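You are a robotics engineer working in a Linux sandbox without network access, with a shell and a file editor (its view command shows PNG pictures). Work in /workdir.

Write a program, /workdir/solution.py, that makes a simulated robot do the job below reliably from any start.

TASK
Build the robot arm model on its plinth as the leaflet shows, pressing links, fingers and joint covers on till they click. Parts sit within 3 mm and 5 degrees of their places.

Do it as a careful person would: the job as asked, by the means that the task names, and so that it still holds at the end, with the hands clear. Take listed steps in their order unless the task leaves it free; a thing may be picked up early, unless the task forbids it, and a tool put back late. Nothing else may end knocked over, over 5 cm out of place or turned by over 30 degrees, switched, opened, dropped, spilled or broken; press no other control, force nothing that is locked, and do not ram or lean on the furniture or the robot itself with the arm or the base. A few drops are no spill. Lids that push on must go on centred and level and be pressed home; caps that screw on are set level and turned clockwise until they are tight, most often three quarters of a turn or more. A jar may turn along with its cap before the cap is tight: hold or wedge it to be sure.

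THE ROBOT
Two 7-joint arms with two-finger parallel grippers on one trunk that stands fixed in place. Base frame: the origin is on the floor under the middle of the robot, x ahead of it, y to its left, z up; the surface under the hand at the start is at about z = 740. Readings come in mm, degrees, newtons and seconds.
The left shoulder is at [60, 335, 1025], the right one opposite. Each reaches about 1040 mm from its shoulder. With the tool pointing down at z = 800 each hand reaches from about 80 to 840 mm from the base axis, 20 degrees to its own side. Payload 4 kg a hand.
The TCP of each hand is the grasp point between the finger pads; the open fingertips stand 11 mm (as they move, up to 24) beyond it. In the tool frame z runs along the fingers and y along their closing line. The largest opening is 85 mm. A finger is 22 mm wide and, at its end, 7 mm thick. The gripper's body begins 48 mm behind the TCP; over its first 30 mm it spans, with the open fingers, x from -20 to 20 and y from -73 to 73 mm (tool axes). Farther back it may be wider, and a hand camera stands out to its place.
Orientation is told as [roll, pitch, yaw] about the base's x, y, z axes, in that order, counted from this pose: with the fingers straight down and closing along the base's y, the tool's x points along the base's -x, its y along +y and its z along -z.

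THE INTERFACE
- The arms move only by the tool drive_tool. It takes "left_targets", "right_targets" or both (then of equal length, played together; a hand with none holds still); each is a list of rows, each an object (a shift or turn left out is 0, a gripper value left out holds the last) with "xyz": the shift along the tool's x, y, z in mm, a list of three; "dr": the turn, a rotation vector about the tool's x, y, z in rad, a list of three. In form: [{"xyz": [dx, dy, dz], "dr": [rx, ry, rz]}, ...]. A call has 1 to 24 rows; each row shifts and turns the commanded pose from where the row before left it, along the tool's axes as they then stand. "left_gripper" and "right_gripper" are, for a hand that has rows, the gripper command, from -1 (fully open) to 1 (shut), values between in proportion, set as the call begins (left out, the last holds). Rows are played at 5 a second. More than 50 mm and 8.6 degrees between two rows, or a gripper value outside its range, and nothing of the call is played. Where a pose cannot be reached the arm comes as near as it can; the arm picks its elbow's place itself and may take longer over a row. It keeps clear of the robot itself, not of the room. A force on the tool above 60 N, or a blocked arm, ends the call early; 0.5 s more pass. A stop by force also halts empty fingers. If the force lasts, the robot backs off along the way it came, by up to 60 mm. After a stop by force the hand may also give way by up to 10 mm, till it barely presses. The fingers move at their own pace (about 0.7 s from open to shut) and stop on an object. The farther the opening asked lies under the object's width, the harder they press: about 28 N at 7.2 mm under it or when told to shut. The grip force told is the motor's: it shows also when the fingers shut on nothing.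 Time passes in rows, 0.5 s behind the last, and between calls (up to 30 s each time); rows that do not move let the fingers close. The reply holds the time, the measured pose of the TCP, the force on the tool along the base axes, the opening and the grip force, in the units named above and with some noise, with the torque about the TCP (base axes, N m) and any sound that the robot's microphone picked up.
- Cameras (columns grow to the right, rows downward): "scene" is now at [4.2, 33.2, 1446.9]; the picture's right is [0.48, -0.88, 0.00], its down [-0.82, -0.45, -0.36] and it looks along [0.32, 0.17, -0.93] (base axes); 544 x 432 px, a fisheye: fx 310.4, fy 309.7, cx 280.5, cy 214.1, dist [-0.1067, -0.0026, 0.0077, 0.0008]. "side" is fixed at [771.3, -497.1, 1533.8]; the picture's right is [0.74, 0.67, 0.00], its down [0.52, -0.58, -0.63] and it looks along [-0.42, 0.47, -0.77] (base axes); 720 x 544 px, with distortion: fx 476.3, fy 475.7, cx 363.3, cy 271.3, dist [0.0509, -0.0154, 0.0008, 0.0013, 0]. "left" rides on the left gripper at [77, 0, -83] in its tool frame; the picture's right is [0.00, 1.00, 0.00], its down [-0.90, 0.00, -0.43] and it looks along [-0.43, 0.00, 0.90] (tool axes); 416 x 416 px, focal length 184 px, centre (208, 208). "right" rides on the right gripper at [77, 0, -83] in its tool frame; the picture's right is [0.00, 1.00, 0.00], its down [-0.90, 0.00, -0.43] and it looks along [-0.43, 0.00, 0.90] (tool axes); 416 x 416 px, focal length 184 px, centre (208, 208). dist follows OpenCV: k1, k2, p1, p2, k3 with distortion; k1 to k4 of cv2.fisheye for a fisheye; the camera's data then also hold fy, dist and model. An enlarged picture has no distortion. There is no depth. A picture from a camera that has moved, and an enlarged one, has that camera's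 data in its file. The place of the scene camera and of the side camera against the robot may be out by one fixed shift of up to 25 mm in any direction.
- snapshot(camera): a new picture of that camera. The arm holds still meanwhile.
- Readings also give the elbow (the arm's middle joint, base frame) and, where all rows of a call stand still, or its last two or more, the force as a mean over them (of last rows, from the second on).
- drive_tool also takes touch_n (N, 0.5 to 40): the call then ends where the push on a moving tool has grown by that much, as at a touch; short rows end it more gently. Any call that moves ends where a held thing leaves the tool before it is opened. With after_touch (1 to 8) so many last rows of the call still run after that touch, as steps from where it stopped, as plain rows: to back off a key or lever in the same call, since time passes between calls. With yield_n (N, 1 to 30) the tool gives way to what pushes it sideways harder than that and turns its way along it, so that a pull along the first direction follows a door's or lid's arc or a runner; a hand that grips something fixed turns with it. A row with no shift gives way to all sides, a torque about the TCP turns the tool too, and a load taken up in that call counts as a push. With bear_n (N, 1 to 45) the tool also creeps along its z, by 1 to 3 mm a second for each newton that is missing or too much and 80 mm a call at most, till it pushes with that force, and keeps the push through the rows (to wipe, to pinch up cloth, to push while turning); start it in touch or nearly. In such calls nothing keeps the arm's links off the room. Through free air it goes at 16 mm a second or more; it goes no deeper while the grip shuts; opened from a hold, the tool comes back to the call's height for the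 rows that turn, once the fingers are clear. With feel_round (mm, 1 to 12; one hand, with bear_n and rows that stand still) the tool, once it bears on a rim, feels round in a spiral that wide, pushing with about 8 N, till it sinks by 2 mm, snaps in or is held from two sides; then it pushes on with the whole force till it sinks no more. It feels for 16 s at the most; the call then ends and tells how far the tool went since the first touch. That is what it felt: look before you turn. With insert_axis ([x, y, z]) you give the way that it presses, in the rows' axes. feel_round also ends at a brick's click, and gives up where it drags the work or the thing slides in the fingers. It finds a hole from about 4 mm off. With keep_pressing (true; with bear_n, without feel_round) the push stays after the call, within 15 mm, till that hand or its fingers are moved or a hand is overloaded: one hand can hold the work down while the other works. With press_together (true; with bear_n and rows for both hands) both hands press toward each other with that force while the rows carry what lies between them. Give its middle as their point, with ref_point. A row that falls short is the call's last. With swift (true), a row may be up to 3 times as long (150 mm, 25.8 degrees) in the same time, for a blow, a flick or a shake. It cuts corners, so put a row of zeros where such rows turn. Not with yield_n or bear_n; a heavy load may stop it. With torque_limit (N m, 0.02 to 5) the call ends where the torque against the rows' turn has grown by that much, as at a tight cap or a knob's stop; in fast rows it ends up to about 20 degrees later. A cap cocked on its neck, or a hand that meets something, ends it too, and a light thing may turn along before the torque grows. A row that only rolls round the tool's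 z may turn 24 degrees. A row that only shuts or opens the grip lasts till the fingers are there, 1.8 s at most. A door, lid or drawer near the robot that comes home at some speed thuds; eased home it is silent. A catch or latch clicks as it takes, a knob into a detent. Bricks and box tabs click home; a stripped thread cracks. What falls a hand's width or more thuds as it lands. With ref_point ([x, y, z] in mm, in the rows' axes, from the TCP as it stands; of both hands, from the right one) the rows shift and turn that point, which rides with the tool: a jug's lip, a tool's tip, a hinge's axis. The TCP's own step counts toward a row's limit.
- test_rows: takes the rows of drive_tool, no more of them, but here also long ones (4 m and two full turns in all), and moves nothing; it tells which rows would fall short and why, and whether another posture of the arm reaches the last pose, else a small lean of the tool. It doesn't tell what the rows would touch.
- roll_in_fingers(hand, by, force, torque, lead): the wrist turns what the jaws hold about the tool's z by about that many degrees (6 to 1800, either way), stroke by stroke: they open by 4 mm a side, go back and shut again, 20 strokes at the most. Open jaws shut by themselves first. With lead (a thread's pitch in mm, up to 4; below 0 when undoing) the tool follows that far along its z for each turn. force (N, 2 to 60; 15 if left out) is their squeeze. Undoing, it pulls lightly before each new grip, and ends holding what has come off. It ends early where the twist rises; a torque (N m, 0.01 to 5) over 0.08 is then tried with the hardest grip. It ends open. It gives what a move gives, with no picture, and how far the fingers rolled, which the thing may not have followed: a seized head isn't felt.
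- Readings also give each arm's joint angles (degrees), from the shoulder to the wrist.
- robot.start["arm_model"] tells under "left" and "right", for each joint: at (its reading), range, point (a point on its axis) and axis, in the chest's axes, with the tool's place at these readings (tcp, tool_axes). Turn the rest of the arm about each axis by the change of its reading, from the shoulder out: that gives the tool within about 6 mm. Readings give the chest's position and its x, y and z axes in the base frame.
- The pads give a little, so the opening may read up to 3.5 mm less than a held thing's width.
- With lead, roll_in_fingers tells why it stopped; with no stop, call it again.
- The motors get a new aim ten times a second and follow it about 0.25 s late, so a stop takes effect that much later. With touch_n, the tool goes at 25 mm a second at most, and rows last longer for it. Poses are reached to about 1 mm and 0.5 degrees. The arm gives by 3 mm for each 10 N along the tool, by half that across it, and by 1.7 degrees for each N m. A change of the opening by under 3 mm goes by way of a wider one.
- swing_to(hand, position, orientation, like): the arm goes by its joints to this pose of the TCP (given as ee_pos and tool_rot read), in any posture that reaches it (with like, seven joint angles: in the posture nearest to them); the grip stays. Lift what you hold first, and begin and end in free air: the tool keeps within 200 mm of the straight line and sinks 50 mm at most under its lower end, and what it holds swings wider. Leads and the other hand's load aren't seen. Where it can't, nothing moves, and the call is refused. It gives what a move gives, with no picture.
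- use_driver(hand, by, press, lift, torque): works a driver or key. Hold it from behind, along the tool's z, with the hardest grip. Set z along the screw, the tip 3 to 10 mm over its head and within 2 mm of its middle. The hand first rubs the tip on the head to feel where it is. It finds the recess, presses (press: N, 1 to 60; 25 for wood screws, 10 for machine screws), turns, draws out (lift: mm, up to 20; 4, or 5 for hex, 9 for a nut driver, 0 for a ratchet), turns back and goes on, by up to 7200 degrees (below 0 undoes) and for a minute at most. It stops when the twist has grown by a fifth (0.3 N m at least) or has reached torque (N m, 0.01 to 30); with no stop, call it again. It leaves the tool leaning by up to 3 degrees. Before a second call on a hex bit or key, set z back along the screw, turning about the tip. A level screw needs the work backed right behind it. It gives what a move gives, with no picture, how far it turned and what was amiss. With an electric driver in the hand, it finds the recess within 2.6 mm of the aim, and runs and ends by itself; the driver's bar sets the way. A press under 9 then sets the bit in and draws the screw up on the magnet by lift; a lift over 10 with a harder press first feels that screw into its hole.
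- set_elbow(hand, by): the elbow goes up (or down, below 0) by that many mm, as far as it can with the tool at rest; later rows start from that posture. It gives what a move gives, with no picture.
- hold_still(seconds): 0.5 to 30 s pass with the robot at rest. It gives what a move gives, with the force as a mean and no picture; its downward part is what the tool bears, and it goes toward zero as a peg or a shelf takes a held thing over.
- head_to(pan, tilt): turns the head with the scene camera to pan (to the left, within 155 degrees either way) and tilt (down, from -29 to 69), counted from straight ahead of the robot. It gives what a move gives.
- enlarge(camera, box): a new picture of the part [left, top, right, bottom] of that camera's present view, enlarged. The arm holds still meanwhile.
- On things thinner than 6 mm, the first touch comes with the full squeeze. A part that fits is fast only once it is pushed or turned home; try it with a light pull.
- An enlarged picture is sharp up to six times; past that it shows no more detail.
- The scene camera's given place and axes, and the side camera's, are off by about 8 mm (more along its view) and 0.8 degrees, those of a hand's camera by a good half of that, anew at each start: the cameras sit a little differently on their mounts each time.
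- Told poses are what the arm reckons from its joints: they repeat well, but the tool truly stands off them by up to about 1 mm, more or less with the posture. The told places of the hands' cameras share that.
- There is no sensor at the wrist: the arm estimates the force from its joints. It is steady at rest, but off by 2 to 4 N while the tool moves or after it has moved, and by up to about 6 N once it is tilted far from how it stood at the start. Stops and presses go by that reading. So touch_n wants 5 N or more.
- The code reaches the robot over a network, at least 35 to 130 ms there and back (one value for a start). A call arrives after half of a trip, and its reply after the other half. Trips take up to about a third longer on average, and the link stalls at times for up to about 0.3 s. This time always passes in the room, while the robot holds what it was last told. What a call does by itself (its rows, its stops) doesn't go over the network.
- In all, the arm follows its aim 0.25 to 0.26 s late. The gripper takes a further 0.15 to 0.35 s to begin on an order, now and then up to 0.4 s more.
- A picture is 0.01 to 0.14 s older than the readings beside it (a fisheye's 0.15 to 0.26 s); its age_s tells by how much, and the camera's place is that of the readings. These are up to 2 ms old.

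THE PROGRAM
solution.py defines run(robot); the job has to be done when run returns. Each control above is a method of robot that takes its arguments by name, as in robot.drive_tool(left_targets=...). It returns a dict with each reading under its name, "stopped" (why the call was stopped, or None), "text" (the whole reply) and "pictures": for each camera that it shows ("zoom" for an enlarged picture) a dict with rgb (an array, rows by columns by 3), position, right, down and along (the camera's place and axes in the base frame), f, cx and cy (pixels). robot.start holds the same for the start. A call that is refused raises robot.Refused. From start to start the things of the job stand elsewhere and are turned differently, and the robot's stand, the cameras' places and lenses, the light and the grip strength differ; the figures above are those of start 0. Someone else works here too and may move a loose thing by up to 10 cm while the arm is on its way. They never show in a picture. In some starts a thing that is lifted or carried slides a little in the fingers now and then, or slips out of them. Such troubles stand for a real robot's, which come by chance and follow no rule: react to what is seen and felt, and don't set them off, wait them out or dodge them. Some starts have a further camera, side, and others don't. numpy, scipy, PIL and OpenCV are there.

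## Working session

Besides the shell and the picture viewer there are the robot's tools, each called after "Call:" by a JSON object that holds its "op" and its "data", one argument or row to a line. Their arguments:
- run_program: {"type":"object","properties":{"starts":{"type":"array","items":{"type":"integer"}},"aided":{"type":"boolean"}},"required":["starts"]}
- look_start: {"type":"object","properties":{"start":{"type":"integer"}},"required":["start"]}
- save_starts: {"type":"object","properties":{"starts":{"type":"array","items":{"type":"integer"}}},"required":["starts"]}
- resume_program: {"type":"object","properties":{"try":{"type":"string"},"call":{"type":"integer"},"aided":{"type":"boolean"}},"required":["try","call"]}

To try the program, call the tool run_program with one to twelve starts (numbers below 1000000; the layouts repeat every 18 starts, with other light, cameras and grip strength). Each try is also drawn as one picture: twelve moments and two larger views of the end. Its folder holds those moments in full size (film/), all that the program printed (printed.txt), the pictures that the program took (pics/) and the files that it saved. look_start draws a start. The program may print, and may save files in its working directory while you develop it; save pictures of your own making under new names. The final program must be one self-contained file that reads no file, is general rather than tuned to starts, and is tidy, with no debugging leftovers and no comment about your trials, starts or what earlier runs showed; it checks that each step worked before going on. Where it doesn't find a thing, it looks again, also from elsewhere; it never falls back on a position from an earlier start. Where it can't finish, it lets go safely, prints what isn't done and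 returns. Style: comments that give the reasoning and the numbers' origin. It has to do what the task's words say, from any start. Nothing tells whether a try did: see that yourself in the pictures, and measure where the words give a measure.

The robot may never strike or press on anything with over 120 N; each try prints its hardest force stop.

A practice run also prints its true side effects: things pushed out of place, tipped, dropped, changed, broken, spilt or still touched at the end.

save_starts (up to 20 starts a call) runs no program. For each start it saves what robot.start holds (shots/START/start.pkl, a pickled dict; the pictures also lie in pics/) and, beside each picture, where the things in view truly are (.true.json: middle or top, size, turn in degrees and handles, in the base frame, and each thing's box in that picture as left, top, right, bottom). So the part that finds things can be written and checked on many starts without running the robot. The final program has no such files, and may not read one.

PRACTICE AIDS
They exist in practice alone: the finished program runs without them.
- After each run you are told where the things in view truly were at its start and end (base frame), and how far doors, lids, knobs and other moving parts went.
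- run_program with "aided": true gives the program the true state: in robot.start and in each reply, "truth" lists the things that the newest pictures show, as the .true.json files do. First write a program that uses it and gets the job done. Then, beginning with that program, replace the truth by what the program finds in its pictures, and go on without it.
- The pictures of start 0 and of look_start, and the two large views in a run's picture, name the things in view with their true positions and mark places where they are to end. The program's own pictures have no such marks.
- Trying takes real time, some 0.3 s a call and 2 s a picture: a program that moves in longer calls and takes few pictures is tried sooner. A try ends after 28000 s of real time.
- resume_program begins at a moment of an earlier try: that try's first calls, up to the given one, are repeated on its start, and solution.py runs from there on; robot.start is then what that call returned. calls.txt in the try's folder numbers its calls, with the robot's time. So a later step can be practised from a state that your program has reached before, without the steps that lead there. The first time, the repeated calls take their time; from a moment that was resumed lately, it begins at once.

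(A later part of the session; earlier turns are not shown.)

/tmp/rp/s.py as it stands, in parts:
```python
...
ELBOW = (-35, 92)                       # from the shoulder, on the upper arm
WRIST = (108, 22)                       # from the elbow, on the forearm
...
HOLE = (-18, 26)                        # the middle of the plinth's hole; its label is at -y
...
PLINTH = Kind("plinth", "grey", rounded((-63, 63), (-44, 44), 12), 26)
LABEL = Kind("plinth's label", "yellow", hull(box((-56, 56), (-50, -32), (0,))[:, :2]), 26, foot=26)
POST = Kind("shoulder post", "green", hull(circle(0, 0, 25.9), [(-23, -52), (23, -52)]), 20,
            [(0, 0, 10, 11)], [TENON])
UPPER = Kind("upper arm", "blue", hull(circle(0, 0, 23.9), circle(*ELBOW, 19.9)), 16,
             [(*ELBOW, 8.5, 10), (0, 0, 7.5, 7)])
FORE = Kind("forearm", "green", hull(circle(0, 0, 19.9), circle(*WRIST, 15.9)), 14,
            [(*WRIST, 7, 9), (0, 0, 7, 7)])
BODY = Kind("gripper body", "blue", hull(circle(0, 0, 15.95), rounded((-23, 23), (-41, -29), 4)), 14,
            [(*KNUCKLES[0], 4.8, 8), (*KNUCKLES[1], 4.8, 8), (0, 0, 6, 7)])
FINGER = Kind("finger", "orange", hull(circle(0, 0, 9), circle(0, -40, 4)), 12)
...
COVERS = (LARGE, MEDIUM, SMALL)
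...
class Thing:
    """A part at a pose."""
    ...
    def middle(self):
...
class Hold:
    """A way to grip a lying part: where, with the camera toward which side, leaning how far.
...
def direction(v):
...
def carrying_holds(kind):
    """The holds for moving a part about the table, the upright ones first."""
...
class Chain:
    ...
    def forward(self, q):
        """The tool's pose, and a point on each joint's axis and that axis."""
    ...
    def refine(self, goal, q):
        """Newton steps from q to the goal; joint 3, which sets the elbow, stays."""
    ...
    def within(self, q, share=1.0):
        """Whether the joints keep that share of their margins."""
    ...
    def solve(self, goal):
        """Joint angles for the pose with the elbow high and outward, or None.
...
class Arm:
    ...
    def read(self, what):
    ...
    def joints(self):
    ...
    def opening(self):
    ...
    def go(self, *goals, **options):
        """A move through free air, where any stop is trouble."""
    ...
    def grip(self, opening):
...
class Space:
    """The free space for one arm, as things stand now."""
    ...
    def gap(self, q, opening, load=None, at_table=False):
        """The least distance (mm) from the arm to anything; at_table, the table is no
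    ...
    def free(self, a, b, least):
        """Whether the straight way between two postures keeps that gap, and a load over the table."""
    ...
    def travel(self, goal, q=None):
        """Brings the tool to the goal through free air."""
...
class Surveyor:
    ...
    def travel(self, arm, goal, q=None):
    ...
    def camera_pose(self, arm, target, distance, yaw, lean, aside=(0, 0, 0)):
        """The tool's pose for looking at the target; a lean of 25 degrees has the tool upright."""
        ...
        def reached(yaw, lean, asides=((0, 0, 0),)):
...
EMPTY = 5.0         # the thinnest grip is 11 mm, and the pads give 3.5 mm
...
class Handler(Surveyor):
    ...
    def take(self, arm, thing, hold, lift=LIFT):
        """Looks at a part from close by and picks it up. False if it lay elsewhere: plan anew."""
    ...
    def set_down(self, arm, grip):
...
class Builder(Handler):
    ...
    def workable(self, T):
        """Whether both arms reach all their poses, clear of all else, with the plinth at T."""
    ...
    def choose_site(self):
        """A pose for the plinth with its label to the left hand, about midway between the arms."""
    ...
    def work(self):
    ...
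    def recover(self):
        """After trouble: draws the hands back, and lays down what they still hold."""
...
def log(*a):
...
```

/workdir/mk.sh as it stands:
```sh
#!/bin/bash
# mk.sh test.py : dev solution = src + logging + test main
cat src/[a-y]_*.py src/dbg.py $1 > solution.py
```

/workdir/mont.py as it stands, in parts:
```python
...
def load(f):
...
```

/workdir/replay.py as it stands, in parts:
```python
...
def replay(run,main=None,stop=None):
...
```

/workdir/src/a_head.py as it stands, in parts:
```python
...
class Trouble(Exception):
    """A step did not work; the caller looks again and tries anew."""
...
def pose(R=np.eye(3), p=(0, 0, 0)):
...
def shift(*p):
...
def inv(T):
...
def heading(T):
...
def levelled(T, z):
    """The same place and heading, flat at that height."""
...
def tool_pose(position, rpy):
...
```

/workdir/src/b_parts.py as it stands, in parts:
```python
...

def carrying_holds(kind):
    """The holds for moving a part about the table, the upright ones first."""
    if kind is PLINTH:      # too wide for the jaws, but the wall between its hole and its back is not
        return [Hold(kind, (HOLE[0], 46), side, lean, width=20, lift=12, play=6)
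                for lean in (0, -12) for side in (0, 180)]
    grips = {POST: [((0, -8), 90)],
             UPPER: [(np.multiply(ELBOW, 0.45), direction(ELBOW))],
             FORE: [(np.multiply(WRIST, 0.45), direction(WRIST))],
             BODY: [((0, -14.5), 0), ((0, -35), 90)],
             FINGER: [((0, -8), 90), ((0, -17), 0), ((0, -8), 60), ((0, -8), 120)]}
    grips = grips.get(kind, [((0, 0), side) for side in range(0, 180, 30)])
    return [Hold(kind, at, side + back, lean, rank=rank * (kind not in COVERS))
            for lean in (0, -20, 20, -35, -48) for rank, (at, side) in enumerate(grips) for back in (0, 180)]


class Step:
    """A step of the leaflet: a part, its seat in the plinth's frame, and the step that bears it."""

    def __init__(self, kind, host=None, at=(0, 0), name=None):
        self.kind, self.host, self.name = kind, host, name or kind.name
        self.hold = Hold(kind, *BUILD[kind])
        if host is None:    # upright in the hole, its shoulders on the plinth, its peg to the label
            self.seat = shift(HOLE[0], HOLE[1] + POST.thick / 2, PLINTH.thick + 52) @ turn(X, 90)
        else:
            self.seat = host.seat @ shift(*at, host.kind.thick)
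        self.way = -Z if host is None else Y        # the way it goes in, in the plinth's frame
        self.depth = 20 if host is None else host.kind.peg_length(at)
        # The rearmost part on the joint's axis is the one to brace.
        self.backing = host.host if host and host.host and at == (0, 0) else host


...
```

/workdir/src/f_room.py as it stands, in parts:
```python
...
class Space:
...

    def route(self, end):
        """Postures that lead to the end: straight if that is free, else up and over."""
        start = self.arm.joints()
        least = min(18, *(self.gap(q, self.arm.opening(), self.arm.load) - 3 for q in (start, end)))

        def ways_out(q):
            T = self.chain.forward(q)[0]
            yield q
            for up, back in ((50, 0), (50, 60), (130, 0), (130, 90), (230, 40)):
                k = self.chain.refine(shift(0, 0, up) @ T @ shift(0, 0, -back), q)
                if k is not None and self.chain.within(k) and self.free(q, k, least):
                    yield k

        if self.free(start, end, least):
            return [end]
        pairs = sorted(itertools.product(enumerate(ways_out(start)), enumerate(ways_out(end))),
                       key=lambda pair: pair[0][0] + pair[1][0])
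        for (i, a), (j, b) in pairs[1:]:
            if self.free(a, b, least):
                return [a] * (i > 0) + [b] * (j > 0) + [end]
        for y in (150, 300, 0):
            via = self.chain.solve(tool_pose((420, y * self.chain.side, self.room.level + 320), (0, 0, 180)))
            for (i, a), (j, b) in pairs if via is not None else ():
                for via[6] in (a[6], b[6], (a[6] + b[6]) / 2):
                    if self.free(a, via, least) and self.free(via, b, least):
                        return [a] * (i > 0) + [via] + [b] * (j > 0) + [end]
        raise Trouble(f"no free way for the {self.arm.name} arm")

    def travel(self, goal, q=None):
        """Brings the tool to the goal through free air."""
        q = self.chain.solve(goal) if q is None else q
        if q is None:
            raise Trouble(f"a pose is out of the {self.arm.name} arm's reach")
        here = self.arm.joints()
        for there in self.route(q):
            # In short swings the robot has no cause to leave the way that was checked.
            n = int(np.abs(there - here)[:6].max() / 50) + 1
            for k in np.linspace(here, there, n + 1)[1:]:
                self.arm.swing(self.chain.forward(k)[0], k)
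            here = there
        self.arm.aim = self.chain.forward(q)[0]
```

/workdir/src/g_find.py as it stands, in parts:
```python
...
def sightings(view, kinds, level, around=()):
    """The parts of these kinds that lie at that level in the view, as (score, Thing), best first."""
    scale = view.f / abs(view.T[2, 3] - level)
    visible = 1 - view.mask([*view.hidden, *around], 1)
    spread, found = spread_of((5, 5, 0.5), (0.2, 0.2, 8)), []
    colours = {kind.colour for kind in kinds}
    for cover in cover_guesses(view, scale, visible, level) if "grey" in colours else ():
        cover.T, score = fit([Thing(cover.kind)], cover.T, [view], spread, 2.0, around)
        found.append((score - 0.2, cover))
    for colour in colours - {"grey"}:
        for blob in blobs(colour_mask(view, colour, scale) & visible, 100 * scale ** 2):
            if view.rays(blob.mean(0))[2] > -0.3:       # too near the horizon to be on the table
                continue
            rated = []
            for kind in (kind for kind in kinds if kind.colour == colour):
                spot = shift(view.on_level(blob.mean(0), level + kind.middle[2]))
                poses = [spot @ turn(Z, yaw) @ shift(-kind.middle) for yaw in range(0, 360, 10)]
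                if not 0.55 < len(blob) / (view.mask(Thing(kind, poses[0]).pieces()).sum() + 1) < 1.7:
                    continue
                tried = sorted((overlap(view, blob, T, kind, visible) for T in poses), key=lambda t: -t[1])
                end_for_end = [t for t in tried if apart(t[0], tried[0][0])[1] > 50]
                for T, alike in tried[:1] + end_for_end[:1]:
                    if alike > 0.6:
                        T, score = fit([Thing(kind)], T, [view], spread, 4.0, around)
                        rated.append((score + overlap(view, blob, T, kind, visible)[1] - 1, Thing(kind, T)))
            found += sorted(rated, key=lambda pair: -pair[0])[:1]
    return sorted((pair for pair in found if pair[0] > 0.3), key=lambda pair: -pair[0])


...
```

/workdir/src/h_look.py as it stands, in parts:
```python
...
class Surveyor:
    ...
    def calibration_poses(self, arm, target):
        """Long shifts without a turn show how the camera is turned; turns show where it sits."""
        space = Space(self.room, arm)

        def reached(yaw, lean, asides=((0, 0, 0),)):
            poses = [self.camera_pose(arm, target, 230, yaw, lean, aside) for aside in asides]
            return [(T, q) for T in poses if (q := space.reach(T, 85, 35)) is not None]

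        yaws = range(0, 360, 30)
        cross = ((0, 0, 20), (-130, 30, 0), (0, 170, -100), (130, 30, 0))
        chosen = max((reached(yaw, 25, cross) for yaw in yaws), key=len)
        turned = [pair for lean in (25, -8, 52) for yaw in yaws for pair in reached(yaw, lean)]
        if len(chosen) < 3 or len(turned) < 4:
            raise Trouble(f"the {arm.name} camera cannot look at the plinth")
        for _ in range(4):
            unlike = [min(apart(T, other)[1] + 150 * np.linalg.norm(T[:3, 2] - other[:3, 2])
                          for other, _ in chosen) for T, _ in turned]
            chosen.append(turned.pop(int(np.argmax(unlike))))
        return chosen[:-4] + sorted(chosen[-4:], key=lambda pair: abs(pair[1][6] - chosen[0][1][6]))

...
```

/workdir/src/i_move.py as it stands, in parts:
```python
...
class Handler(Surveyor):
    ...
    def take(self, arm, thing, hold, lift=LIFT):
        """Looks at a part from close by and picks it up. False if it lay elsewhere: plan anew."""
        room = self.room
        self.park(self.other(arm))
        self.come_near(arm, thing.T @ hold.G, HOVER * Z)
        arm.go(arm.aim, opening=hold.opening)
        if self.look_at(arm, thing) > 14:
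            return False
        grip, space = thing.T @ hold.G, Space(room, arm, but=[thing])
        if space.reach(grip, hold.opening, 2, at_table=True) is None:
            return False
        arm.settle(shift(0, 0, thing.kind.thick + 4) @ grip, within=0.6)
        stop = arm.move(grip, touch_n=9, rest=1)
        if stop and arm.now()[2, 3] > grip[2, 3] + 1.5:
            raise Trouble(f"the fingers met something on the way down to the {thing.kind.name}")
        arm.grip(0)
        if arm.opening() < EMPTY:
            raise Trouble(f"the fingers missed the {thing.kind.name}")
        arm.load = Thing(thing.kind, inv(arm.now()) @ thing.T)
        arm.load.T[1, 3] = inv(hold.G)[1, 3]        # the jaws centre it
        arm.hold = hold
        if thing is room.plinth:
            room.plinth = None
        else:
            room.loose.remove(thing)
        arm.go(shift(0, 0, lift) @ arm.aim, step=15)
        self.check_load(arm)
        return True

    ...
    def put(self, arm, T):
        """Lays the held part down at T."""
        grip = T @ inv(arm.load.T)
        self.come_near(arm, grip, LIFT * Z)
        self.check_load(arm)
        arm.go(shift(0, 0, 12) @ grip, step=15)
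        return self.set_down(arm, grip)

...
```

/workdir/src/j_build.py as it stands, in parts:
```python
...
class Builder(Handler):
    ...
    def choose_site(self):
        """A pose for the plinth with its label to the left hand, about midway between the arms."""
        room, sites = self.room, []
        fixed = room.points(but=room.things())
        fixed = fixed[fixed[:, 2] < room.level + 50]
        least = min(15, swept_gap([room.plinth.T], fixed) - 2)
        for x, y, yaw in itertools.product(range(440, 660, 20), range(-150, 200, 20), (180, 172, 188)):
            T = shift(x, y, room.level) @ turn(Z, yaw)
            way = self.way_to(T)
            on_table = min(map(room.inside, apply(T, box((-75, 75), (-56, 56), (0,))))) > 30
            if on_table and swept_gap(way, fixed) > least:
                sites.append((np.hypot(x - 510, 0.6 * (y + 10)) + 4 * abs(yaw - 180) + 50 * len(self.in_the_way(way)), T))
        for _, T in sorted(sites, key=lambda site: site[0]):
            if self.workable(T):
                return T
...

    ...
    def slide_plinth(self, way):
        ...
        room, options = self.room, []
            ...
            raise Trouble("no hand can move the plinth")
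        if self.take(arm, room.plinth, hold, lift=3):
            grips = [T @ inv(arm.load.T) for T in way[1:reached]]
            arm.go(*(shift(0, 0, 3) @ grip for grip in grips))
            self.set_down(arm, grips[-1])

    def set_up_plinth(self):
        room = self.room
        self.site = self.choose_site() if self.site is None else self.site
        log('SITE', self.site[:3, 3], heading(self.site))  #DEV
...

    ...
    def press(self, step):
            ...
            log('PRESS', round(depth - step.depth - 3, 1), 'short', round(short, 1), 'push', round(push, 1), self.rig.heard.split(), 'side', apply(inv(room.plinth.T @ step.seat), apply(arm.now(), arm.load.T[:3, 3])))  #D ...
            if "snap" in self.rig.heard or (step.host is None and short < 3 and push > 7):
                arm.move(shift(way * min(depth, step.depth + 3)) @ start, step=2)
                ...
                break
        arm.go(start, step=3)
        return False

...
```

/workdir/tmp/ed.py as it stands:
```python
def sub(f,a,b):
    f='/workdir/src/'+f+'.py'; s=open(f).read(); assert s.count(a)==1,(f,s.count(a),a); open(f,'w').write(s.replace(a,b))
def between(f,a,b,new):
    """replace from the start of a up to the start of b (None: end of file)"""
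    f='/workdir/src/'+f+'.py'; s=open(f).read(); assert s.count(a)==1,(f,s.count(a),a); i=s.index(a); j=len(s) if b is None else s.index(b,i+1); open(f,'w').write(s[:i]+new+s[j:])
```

```bash
cd /workdir && cat > tmp/e1.py <<'E'
from ed import *
sub('g_find','found.append((score - 0.2, cover))','found.append((score - 0.25, cover))')
between('f_room','    def route(self, end):','    def travel(self','''    def link(self, a, b, least):
        """Postures that lead from a to b, by the joints' straight way or else by the tool's; or None."""
        if self.free(a, b, least):
            return [b]
        start, end = (self.chain.forward(q)[0][:3, 3] for q in (a, b))
        way = [a]
        for share in (0.25, 0.5, 0.75):
            q = a + (b - a) * share
            q = self.chain.refine(pose(self.chain.forward(q)[0][:3, :3], start + (end - start) * share), q)
            if q is None or not self.chain.within(q, 0.5) or not self.free(way[-1], q, least):
                return None
            way.append(q)
        return way[1:] + [b] if self.free(way[-1], b, least) else None

    def route(self, end):
        """Postures that lead to the end: direct if that is free, else up and over."""
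        start = self.arm.joints()
        least = min(18, *(self.gap(q, self.arm.opening(), self.arm.load) - 3 for q in (start, end)))

        def ways_out(q):
            T = self.chain.forward(q)[0]
            yield q
            for up, back in ((50, 0), (50, 60), (130, 0), (130, 90), (230, 40)):
                k = self.chain.refine(shift(0, 0, up) @ T @ shift(0, 0, -back), q)
                if k is not None and self.chain.within(k, 0.5) and self.free(q, k, least):
                    yield k

        if self.free(start, end, least):
            return [end]
        pairs = sorted(itertools.product(enumerate(ways_out(start)), enumerate(ways_out(end))),
                       key=lambda pair: pair[0][0] + pair[1][0])
        for (i, a), (j, b) in pairs:
            if way := self.link(a, b, least):
                return [a] * (i > 0) + way + [end] * (j > 0)
        for x, y in ((420, 150), (420, 300), (420, 0), (560, 200)):
            via = self.chain.solve(tool_pose((x, y * self.chain.side, self.room.level + 320), (0, 0, 180)))
            if via is None:
                continue
            for via[6] in np.linspace(start[6], end[6], 3):
                there = next(([a] * (i > 0) + way for (i, a), (j, _) in pairs
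                              if j == 0 and (way := self.link(a, via.copy(), least))), None)
                on = there and next((way + [end] * (j > 0) for (i, _), (j, b) in pairs
                                     if i == 0 and (way := self.link(via, b, least))), None)
                if on:
                    return there + on
        raise Trouble(f"no free way for the {self.arm.name} arm")

''')
between('b_parts','def carrying_holds','class Step','''def carrying_holds(kind):
    """The holds for moving a part about the table, the upright ones first."""
    if kind is PLINTH:      # too wide for the jaws, but the wall between its hole and its back is not
        return [Hold(kind, (HOLE[0], 46), side, lean, width=20, lift=12, play=6)
                for lean in (0, -12) for side in (0, 180)]
    grips = {POST: [((0, -8), 90)],
             UPPER: [(np.multiply(ELBOW, share), direction(ELBOW)) for share in (0.45, 0.1, 0.9)],
             FORE: [(np.multiply(WRIST, share), direction(WRIST)) for share in (0.45, 0.1, 0.9)],
             BODY: [((0, -14.5), 0), ((0, -35), 90)],
             FINGER: [((0, -8), 90), ((0, -17), 0), ((0, -8), 60), ((0, -8), 120)]}
    grips = grips.get(kind, [((0, 0), side) for side in range(0, 180, 30)])
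    holds = [Hold(kind, at, side + back, lean, rank=rank * (kind not in COVERS))
             for lean in (0, -20, 20, -35, -48) for rank, (at, side) in enumerate(grips) for back in (0, 180)]
    # A part with no room beside it is taken by a peg, the pads in line with its weight.
    return holds + [Hold(kind, (x, y), direction(kind.middle - (x, y, 0)) + side, width=2 * radius,
                         lift=kind.thick + 1, play=10)
                    for x, y, radius, _ in kind.pegs[:1] for side in (90, 270)]


''')
sub('i_move','''        arm.grip(0)
        if arm.opening() < EMPTY:
            raise Trouble(f"the fingers missed the {thing.kind.name}")
''','''        arm.grip(0)
        if not hold.width - 5 < arm.opening() < hold.width + 2:
            arm.grip(hold.opening)
            raise Trouble(f"the fingers missed the {thing.kind.name}")
''')
sub('i_move','''        arm.go(shift(0, 0, 12) @ grip, step=15)
        return self.set_down(arm, grip)''','''        return self.set_down(arm, grip)''')
sub('j_build','''        for x, y, yaw in itertools.product(range(440, 660, 20), range(-150, 200, 20), (180, 172, 188)):''',
'''        if abs(heading(room.plinth.T)) > 170 and least > 10 and self.workable(room.plinth.T):
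            return levelled(room.plinth.T, room.level)
        for x, y, yaw in itertools.product(range(440, 660, 20), range(-150, 200, 20), (180, 172, 188)):''')
sub('j_build','self.site = self.choose_site() if self.site is None else self.site','self.site = self.choose_site()')
sub('j_build','''        if self.take(arm, room.plinth, hold, lift=3):
            grips = [T @ inv(arm.load.T) for T in way[1:reached]]
            arm.go(*(shift(0, 0, 3) @ grip for grip in grips))
            self.set_down(arm, grips[-1])
''','''        if not self.take(arm, room.plinth, hold, lift=3):
            raise Trouble("the plinth is not where it was")
        grips = [T @ inv(arm.load.T) for T in way[1:reached]]
        arm.go(*(shift(0, 0, 3) @ grip for grip in grips))
        self.set_down(arm, grips[-1])
''')
sub('j_build','(step.host is None and short < 3 and push > 7)','(step.host is None and abs(short) < 3.5 and push > 7)')
sub('j_build','''        arm.go(start, step=3)
        return False''','''        arm.go(start, step=3, touch_n=12)
        return False''')
E
cd tmp && python3 e1.py && cd .. && cat > tmp/x.py <<'E'
def run(robot):
    import traceback
    global B; B=b=Builder(robot); last=None
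    try:
        for _ in range(8):
            try:
                b.work(); print('done'); return
            except Trouble as t:
                print(len(b.room.built),str(t)[:70]); log('TROUBLE',t)
                if str(t)==last and 'left the tool' not in last: return
                last=str(t); b.recover()
    except Exception:
        print(traceback.format_exc()[-400:])
E
./mk.sh tmp/x.py && python3 -c "import solution"
```

```text
(no output)
```

Call:
{"op": "run_program", "data": {
  "starts": [2,5,4,6],
  "aided": true
}}

```text
start 2: the program ran to its end; ended at 1071 s after 594 calls; force stops 0; side effects: none; picture: runs/017_start2/film.png
truly, at the start (base frame, mm): model plinth middle [422.0, -190.0, 753.0], turned -13.0 degrees; shoulder post middle [366.0, 27.0, 755.0], turned -58.0 degrees; upper arm link middle [354.0, 208.0, 753.0], turned 105.0 degrees; forearm link middle [549.0, 48.0, 752.0], turned -82.0 degrees; gripper body middle [284.0, -123.0, 751.0], turned -179.0 degrees; gripper finger middle [493.0, -320.0, 746.0], turned -3.0 degrees; gripper finger middle [524.0, -59.0, 746.0], turned 97.0 degrees; large joint cover middle [611.0, -354.0, 746.0], turned 173.0 degrees; medium joint cover middle [552.0, -220.0, 746.0], turned -100.0 degrees; small joint cover middle [450.0, -77.0, 746.0], turned -59.0 degrees; robot model leaflet middle [769.0, -88.0, 873.0], turned -85.0 degrees
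truly, at the end (base frame, mm): model plinth middle [522.0, -12.0, 753.0], turned 180.0 degrees; shoulder post middle [539.0, -31.0, 795.0], turned 180.0 degrees; upper arm link middle [555.0, -11.0, 862.0], turned 180.0 degrees; forearm link middle [522.0, 6.0, 918.0], turned 180.0 degrees; gripper body middle [466.0, 20.0, 915.0], turned 180.0 degrees; gripper finger middle [449.0, 27.0, 877.0], turned 180.0 degrees; gripper finger middle [483.0, 27.0, 877.0], turned 180.0 degrees; large joint cover middle [540.0, -4.0, 817.0], turned 5.0 degrees; medium joint cover middle [574.0, 13.0, 909.0], turned -11.0 degrees; small joint cover middle [466.0, 29.0, 930.0], turned -178.0 degrees; orange t-shirt middle [453.0, -616.0, 756.0], its own corners (two of the hem, then the upper outer ends) [[313.0, -707.0, 742.0], [425.0, -579.0, 741.0], [474.0, -584.0, 745.0], [256.0, -637.0, 749.0]], the middle of its top edge [442.0, -510.0, 743.0], 33% lying open
done

start 5: the program ran to its end; ended at 972 s after 544 calls; force stops 0; side effects: none; picture: runs/017_start5/film.png
truly, at the start (base frame, mm): model plinth middle [539.0, 63.0, 753.0], turned 164.0 degrees; shoulder post middle [392.0, -70.0, 755.0], turned -107.0 degrees; upper arm link middle [407.0, 208.0, 753.0], turned 93.0 degrees; forearm link middle [563.0, 268.0, 752.0], turned 129.0 degrees; gripper body middle [550.0, -146.0, 751.0], turned 42.0 degrees; gripper finger middle [287.0, -28.0, 746.0], turned -129.0 degrees; gripper finger middle [338.0, -218.0, 746.0], turned -16.0 degrees; large joint cover middle [369.0, -374.0, 746.0], turned 59.0 degrees; medium joint cover middle [462.0, -224.0, 746.0], turned -162.0 degrees; small joint cover middle [257.0, -99.0, 746.0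], turned -166.0 degrees; robot model leaflet middle [757.0, 30.0, 873.0], turned -89.0 degrees; orange t-shirt middle [453.0, -516.0, 756.0], its own corners (two of the hem, then the upper outer ends) [[313.0, -607.0, 742.0], [425.0, -479.0, 741.0], [474.0, -484.0, 745.0], [256.0, -537.0, 749.0]], the middle of its top edge [442.0, -410.0, 743.0], 33% lying open
truly, at the end (base frame, mm): model plinth middle [500.0, -31.0, 753.0], turned 180.0 degrees; shoulder post middle [518.0, -50.0, 795.0], turned 180.0 degrees; upper arm link middle [534.0, -30.0, 862.0], turned 180.0 degrees; forearm link middle [501.0, -13.0, 918.0], turned 180.0 degrees; gripper body middle [445.0, 0.0, 915.0], turned 180.0 degrees; gripper finger middle [428.0, 8.0, 877.0], turned 180.0 degrees; gripper finger middle [462.0, 8.0, 877.0], turned 180.0 degrees; large joint cover middle [518.0, -23.0, 817.0], turned 177.0 degrees; medium joint cover middle [553.0, -6.0, 909.0], turned -1.0 degrees; small joint cover middle [445.0, 9.0, 930.0], turned -1.0 degrees; orange t-shirt middle [453.0, -516.0, 756.0], its own corners (two of the hem, then the upper outer ends) [[313.0, -607.0, 742.0], [425.0, -479.0, 741.0], [474.0, -484.0, 745.0], [256.0, -537.0, 749.0]], the middle of its top edge [442.0, -410.0, 743.0], 33% lying open
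done

start 4: the program ran to its end; ended at 127 s after 64 calls; force stops 0; side effects: none; picture: runs/017_start4/film.png
truly, at the start (base frame, mm): model plinth middle [675.0, 89.0, 753.0], turned -35.0 degrees; shoulder post middle [731.0, 231.0, 755.0], turned 33.0 degrees; upper arm link middle [349.0, 223.0, 753.0], turned 144.0 degrees; forearm link middle [594.0, 325.0, 752.0], turned -172.0 degrees; gripper body middle [599.0, -42.0, 751.0], turned -132.0 degrees; gripper finger middle [907.0, 11.0, 746.0], turned -40.0 degrees; gripper finger middle [786.0, -281.0, 746.0], turned 154.0 degrees; large joint cover middle [508.0, 203.0, 746.0], turned -101.0 degrees; medium joint cover middle [689.0, -75.0, 746.0], turned 68.0 degrees; small joint cover middle [933.0, -83.0, 746.0], turned -24.0 degrees
truly, at the end (base frame, mm): model plinth middle [675.0, 89.0, 753.0], turned -35.0 degrees; shoulder post middle [731.0, 231.0, 755.0], turned 33.0 degrees; upper arm link middle [349.0, 223.0, 753.0], turned 144.0 degrees; forearm link middle [594.0, 325.0, 752.0], turned -172.0 degrees; gripper body middle [599.0, -42.0, 751.0], turned -132.0 degrees; gripper finger middle [907.0, 11.0, 746.0], turned -40.0 degrees; gripper finger middle [786.0, -281.0, 746.0], turned 154.0 degrees; large joint cover middle [508.0, 203.0, 746.0], turned -101.0 degrees; medium joint cover middle [689.0, -75.0, 746.0], turned 68.0 degrees; small joint cover middle [933.0, -83.0, 746.0], turned -24.0 degrees
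0 the right camera cannot look at the plinth
0 the right camera cannot look at the plinth

start 6: the program ran to its end; ended at 963 s after 576 calls; force stops 0; side effects: none; picture: runs/017_start6/film.png
truly, at the start (base frame, mm): model plinth middle [462.0, 119.0, 753.0], turned 30.0 degrees; shoulder post middle [288.0, 94.0, 755.0], turned -128.0 degrees; upper arm link middle [340.0, 304.0, 753.0], turned 13.0 degrees; forearm link middle [532.0, 295.0, 752.0], turned 86.0 degrees; gripper body middle [274.0, -55.0, 751.0], turned 110.0 degrees; gripper finger middle [386.0, -149.0, 746.0], turned -136.0 degrees; gripper finger middle [394.0, -285.0, 746.0], turned 143.0 degrees; large joint cover middle [528.0, -100.0, 746.0], turned 9.0 degrees; medium joint cover middle [623.0, -100.0, 746.0], turned -135.0 degrees; small joint cover middle [590.0, -192.0, 746.0], turned -45.0 degrees; robot model leaflet middle [768.0, 112.0, 873.0], turned -90.0 degrees
truly, at the end (base frame, mm): model plinth middle [520.0, 9.0, 753.0], turned 180.0 degrees; shoulder post middle [538.0, -10.0, 795.0], turned 180.0 degrees; upper arm link middle [554.0, 10.0, 861.0], turned 180.0 degrees; forearm link middle [521.0, 26.0, 917.0], turned 180.0 degrees; gripper body middle [465.0, 40.0, 915.0], turned 180.0 degrees; gripper finger middle [449.0, 48.0, 877.0], turned 180.0 degrees; gripper finger middle [483.0, 48.0, 877.0], turned 180.0 degrees; large joint cover middle [538.0, 17.0, 817.0], turned -5.0 degrees; medium joint cover middle [573.0, 34.0, 909.0], turned -2.0 degrees; small joint cover middle [465.0, 49.0, 929.0], turned -178.0 degrees; orange t-shirt middle [453.0, -516.0, 756.0], its own corners (two of the hem, then the upper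 outer ends) [[313.0, -607.0, 742.0], [424.0, -479.0, 741.0], [473.0, -484.0, 745.0], [255.0, -537.0, 749.0]], the middle of its top edge [442.0, -410.0, 743.0], 33% lying open
done
```

```bash
cd /workdir; cp -r src /tmp/src_017; for s in 2 5 6; do grep -v '^   #' runs/017_start$s/log.txt | sed -n '/STEP small/,$p' | grep -v '^LOOK\|^CARRY' | cut -c1-130 | grep -v "PRESS -[0-9]" | head -24; done
```

```text
STEP small cover
LOAD small cover 0.99 [-1.81 -0.31  1.25] [ 0.01  0.47 -0.05] TRUTH d [ 0.1  0.1 -0.1] yaw -178.0 tilt 92
LOAD small cover 1.0 [-0.35  0.18  0.2 ] [-0.08 -0.22 -0.04] TRUTH d [-0.1 -0.4 -0.8] yaw -178.0 tilt 92
MODEL 4 0.91 [522.39 -12.57 739.15] [1.96 0.44] 179.41 TRUTH d [-0.3 -0.1 -0.2] yaw 180.0 tilt 92
PRESS 0.5 short 0.2 push 0.5 [] side [-0.29 -0.2   0.17]
PRESS 2.0 short -1.2 push 1.6 ['snap'] side [ 0.29  0.01 -1.24]
MODEL 1 0.93 [522.65 -12.58 739.13] [1.92 0.56] 179.56 TRUTH d [-0.4 -0.3 -0.3] yaw 180.0 tilt 92
STEP medium cover
LOAD medium cover 0.98 [-0.43 -0.43 -0.26] [-0.16 -0.11 -0.08] TRUTH d [-0.4 -0.5 -0.9] yaw -12.0 tilt 92
LOAD medium cover 1.0 [-0.15  0.37 -0.42] [ 0.01  0.48 -0.07] TRUTH d [ 0.2  0.2 -0.5] yaw -12.0 tilt 92
MODEL 4 0.89 [522.36 -12.87 738.75] [2.25 0.45] 179.51 TRUTH d [-0.4  0.2 -0.8] yaw 180.0 tilt 92
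PRESS 0.5 short 0.2 push 0.4 [] side [-0.03 -0.03  0.16]
PRESS 2.0 short -1.0 push 3.1 [] side [-0.14 -0.08 -1.04]
PRESS 3.5 short -2.1 push 4.1 ['snap'] side [-0.21  0.43 -2.06]
MODEL 1 0.93 [522.26 -12.17 738.9 ] [1.87 0.44] 179.4 TRUTH d [-0.4  0.1 -0.3] yaw 180.0 tilt 92
STEP large cover
LOAD large cover 0.96 [-0.25 -0.56  0.37] [-0.02 -0.89 -0.1 ] TRUTH d [-0.1 -0.6 -0.2] yaw 1.0 tilt 91
LOAD large cover 1.0 [-0.06  0.21  0.05] [-0.01 -0.13 -0.14] TRUTH d [ 0.1 -0.1 -1.2] yaw 1.0 tilt 91
MODEL 4 0.93 [522.23 -12.47 738.75] [2.09 0.35] 179.45 TRUTH d [-0.2  0.3 -0.5] yaw 180.0 tilt 92
PRESS 0.5 short -0.7 push 1.5 [] side [-0.19 -0.13 -0.73]
PRESS 2.0 short -1.5 push 1.7 ['snap'] side [-0.    0.24 -1.55]
MODEL 1 0.92 [522.23 -10.9  738.64] [1.42 0.55] 179.27 TRUTH d [ 0.4  0.5 -0.4] yaw 180.0 tilt 92
STEP small cover
LOAD small cover 0.96 [-1.56  0.32  0.13] [-0.02 -0.15 -0.05] TRUTH d [-0.6 -0.5 -2. ] yaw -1.0 tilt 92
LOAD small cover 0.95 [ 0.42  0.1  -0.23] [-0.03  0.02 -0.1 ] TRUTH d [-0.2 -0.6 -1.2] yaw -1.0 tilt 92
MODEL 4 0.98 [500.51 -31.5  737.8 ] [2.09 0.27] 179.68 TRUTH d [ 0.1 -0.  -1.4] yaw 180.0 tilt 92
PRESS 0.5 short 0.2 push 1.1 [] side [-0.03 -0.15  0.19]
PRESS 2.0 short -1.3 push 2.2 ['snap'] side [-0.09  0.09 -1.32]
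MODEL 1 0.86 [500.78 -31.87 737.6 ] [2.08 0.32] 179.87 TRUTH d [ 0.1 -0.7 -1.6] yaw 180.0 tilt 92
STEP medium cover
LOAD medium cover 0.97 [-1.7   0.43  0.37] [-0.03  0.17  0.06] TRUTH d [-0.6 -0.6 -1.6] yaw -1.0 tilt 92
LOAD medium cover 0.96 [ 0.34  0.32 -0.08] [0.05 0.05 0.04] TRUTH d [-0.4  0.1 -1.3] yaw -1.0 tilt 92
MODEL 4 0.88 [500.08 -30.78 738.02] [1.87 0.12] 179.85 TRUTH d [-0.1 -0.1 -0.8] yaw 180.0 tilt 92
PRESS 0.5 short -0.1 push 0.5 [] side [-0.04 -0.42 -0.13]
PRESS 2.0 short -1.0 push 2.0 ['snap'] side [ 0.    0.05 -1.04]
MODEL 1 0.92 [500.   -31.22 737.87] [1.85 0.2 ] 179.61 TRUTH d [-0.2 -0.2 -1.1] yaw 180.0 tilt 92
STEP large cover
LOAD large cover 0.0 [0. 0. 0.] [0. 0. 0.] TRUTH d [-0.  -0.5  0.1] yaw 177.0 tilt 92
LOAD large cover 0.93 [-1.21  0.65 -0.27] [ 0.02  0.02 -0.03] TRUTH d [-0.5  0.7 -1.7] yaw 177.0 tilt 92
MODEL 4 0.89 [500.18 -31.16 737.97] [2.09 0.15] 179.72 TRUTH d [ 0.   0.3 -1.1] yaw 180.0 tilt 92
PRESS 0.5 short -0.3 push 2.4 ['snap'] side [ 0.1   0.13 -0.26]
MODEL 1 0.84 [500.16 -28.47 737.31] [0.56 0.41] 179.22 TRUTH d [-0.3 -0.1 -1. ] yaw 180.0 tilt 92
STEP small cover
LOAD small cover 1.0 [-0.66 -0.13  0.2 ] [-0.   -0.11  0.01] TRUTH d [ 0.7 -0.5 -1.4] yaw -178.0 tilt 93
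LOAD small cover 1.0 [-0.02  0.05 -0.13] [-0.06  0.07  0.04] TRUTH d [ 0.8 -1.  -1.5] yaw -178.0 tilt 93
MODEL 4 0.98 [521.95   6.68 738.05] [2.29 0.44] 179.39 TRUTH d [ 0.3 -1.  -1.5] yaw 180.0 tilt 92
PRESS 0.5 short -0.0 push 0.4 [] side [-0.29  0.47 -0.01]
PRESS 2.0 short -1.5 push 0.5 [] side [-0.31  0.21 -1.5 ]
PRESS 3.5 short -3.1 push 1.7 ['snap'] side [-0.03  0.6  -3.12]
MODEL 1 0.85 [522.12   6.33 738.23] [2.49 0.42] 179.44 TRUTH d [ 0.5 -0.9 -1.4] yaw 180.0 tilt 92
STEP medium cover
LOAD medium cover 1.0 [-0.58 -0.24 -0.  ] [-0.08 -0.01  0.01] TRUTH d [ 0.7 -0.7 -0.9] yaw -3.0 tilt 92
LOAD medium cover 1.0 [0.2  0.31 0.15] [-0.   -0.2  -0.05] TRUTH d [ 0.1 -1.5 -1.4] yaw -3.0 tilt 92
MODEL 4 0.91 [521.85   6.99 738.31] [2.36 0.32] 179.31 TRUTH d [ 0.6 -0.4 -1.1] yaw 180.0 tilt 92
PRESS 0.5 short -0.5 push -1.0 [] side [-0.24 -0.04 -0.47]
PRESS 2.0 short -1.3 push -0.5 [] side [-0.3   0.12 -1.28]
PRESS 3.5 short -2.7 push 0.5 ['snap'] side [-0.12  0.36 -2.69]
MODEL 1 0.91 [521.35   7.44 738.21] [1.97 0.34] 179.09 TRUTH d [ 0.2 -0.6 -1. ] yaw 180.0 tilt 92
STEP large cover
LOAD large cover 0.0 [0. 0. 0.] [0. 0. 0.] TRUTH d [ 0.2 -2.2 -1.2] yaw -6.0 tilt 92
LOAD large cover 0.94 [-0.52  0.2  -1.21] [ 0.08 -0.25 -0.01] TRUTH d [ 0.5 -0.5 -1.6] yaw -6.0 tilt 92
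MODEL 4 0.88 [520.96   7.78 737.87] [2.21 0.11] 179.05 TRUTH d [ 0.4  0.3 -1.2] yaw 180.0 tilt 92
PRESS 0.5 short 0.7 push 3.3 [] side [-0.02  0.57  0.67]
PRESS 2.0 short -1.2 push 3.2 [] side [ 0.05  0.35 -1.22]
PRESS 3.5 short -2.1 push 3.9 ['snap'] side [ 0.29  0.77 -2.14]
MODEL 1 0.92 [521.39   8.01 737.6 ] [1.58 0.43] 178.91 TRUTH d [ 0.1 -0.8 -1.4] yaw 180.0 tilt 92
```

View /workdir/runs/017_start6/film.png

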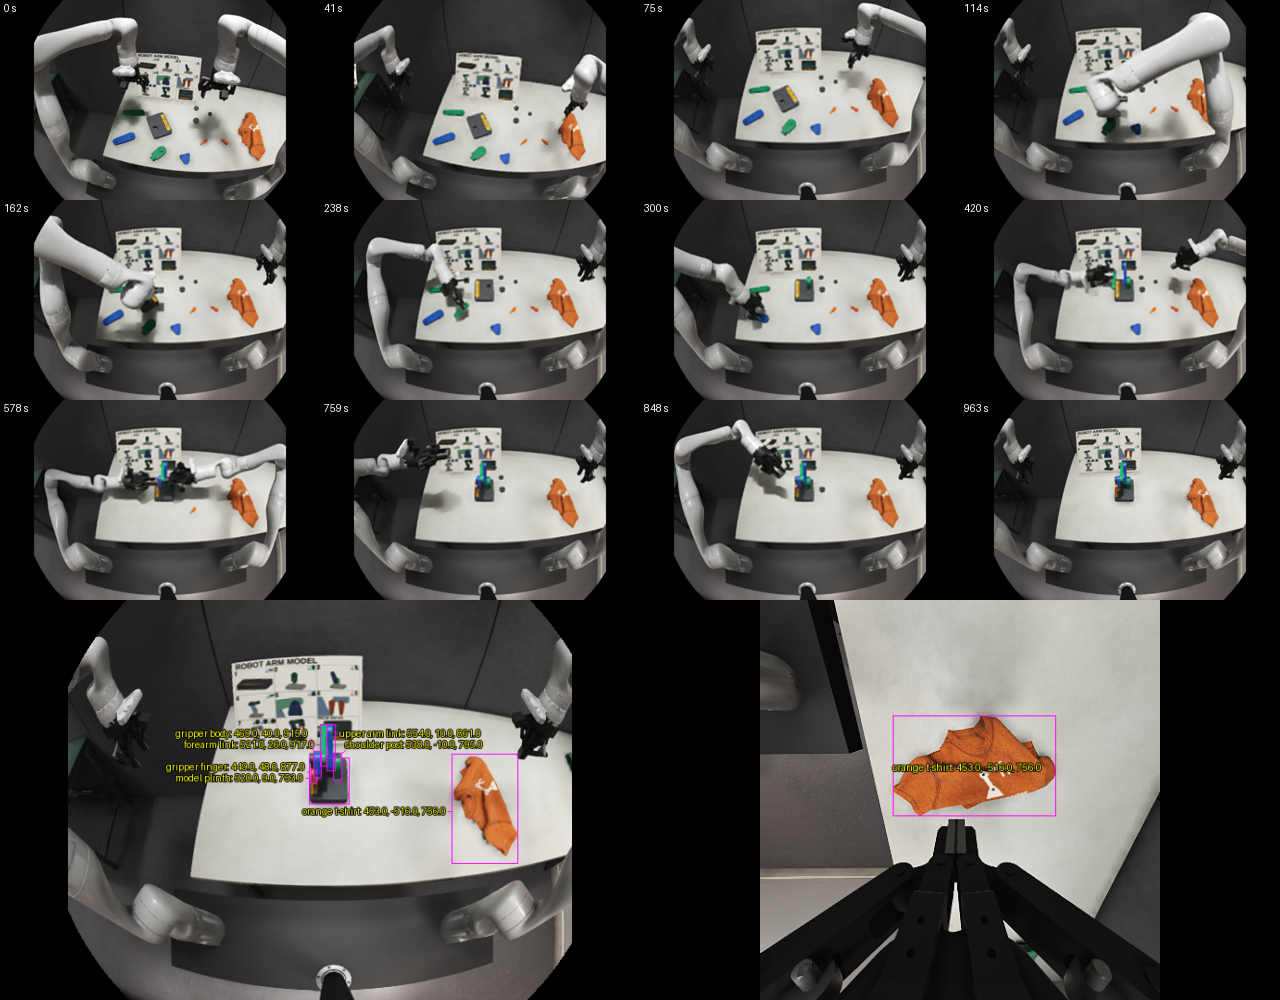

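```bash
cd /workdir && cat > tmp/t.py <<'E'
from replay import *
g,fr=replay('runs/017_start4'); globals().update({k:v for k,v in g.items() if k[0]!='_'})
print(open('/tmp/rp/log.txt').read().split('SURVEY')[1].split('\n')[0])
print([t.round() for t in B.room.tall][0][:4], B.room.outline.round()[::3])
target=Thing(LABEL,B.room.plinth.T).middle(); print(target)
for arm in B.arms:
  S=Space(B.room,arm)
  for lean in (25,0,-20,50,60):
    cross = ((0, 0, 20), (-130, 30, 0), (0, 170, -100), (130, 30, 0))
    print(arm.name,lean,' '.join(''.join('-' if (q:=arm.chain.solve(B.camera_pose(arm,target,230,yaw,lean,a))) is None else '#' if S.gap(q,85)>35 else 'g' for a in cross) for yaw in range(0,360,30)))
E
python3 tmp/t.py; python3 mont.py tmp/m.png 1 700 1 runs/017_start4/film/11*.png
```

```text
0 the right camera cannot look at the plinth
0 the right camera cannot look at the plinth
 [('finger', 869.0, 30.0), ('finger', 751.0, -254.0), ('medium cover', 658.0, -53.0), ('small cover', 894.0, -61.0), ('forearm', 566.0, 340.0), ('large cover', 483.0, 220.0), ('upper arm', 325.0, 239.0), ('shoulder post', 700.0, 248.0), ('gripper body', 572.0, -21.0)] MISSING [] 1 1
[[1105.  210. 1029.]
 [1111.  215. 1024.]
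 [ 821.  512. 1029.]
 [ 827.  518. 1024.]] [[1076. -653.]
 [ 499.  549.]
 [ 196.  244.]
 [ 196.  235.]
 [ 710. -288.]
 [1071. -652.]]
[623.69  73.7  765.85]
left 25 #--# #--# #--# #-## #-## #### #### ###- ###- ##-- ##-- ##--
left 0 ---- ---# #--# #### #### #### #### #### ##-- -#-- ---- ----
left -20 ---- ---- #--# #### #### ##-# #### #### ##-- ---- ---- ----
left 50 #### #### #-## ---# ---- ---- ---- -#-- ##-- #### #### ####
left 60 #### #### #-## ---# ---- ---- ---- ---- ##-- #### #### ####
right 25 ##-- #--- #--- #--# #--# ---# --## --## -##- -#-- ##-- ##--
right 0 ---- ---- ---- ---- ---# #-## #### #### #### ###- ##-- -#--
right -20 ---- ---- ---- ---- ---# #-g# #### ##-# #### #### -#-- ----
right 50 #### #### #### #-## #--# ---# ---- ---- ---- ---- -#-- ##--
right 60 #### #### #### #-## ---# ---- ---- ---- ---- ---- -#-- ###-
```

View /workdir/tmp/m.png

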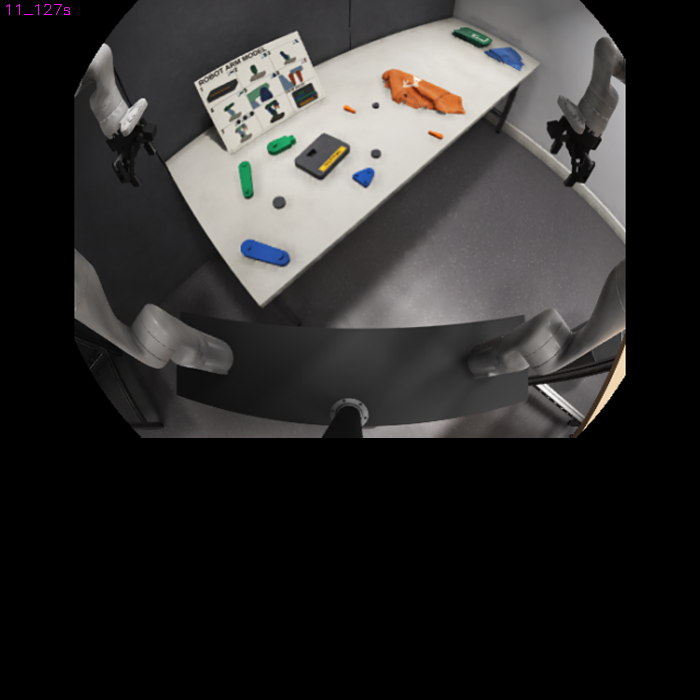

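```bash
cd /workdir && cat > tmp/e1.py <<'E'
from ed import *
sub('h_look','chosen = max((reached(yaw, 25, cross) for yaw in yaws), key=len)','chosen = max((reached(yaw, lean, cross) for lean in (25, 0, 48) for yaw in yaws), key=len)')
E
cd tmp && python3 e1.py && cd .. && ./mk.sh tmp/x.py && python3 -c "import solution"
```

```text
(no output)
```

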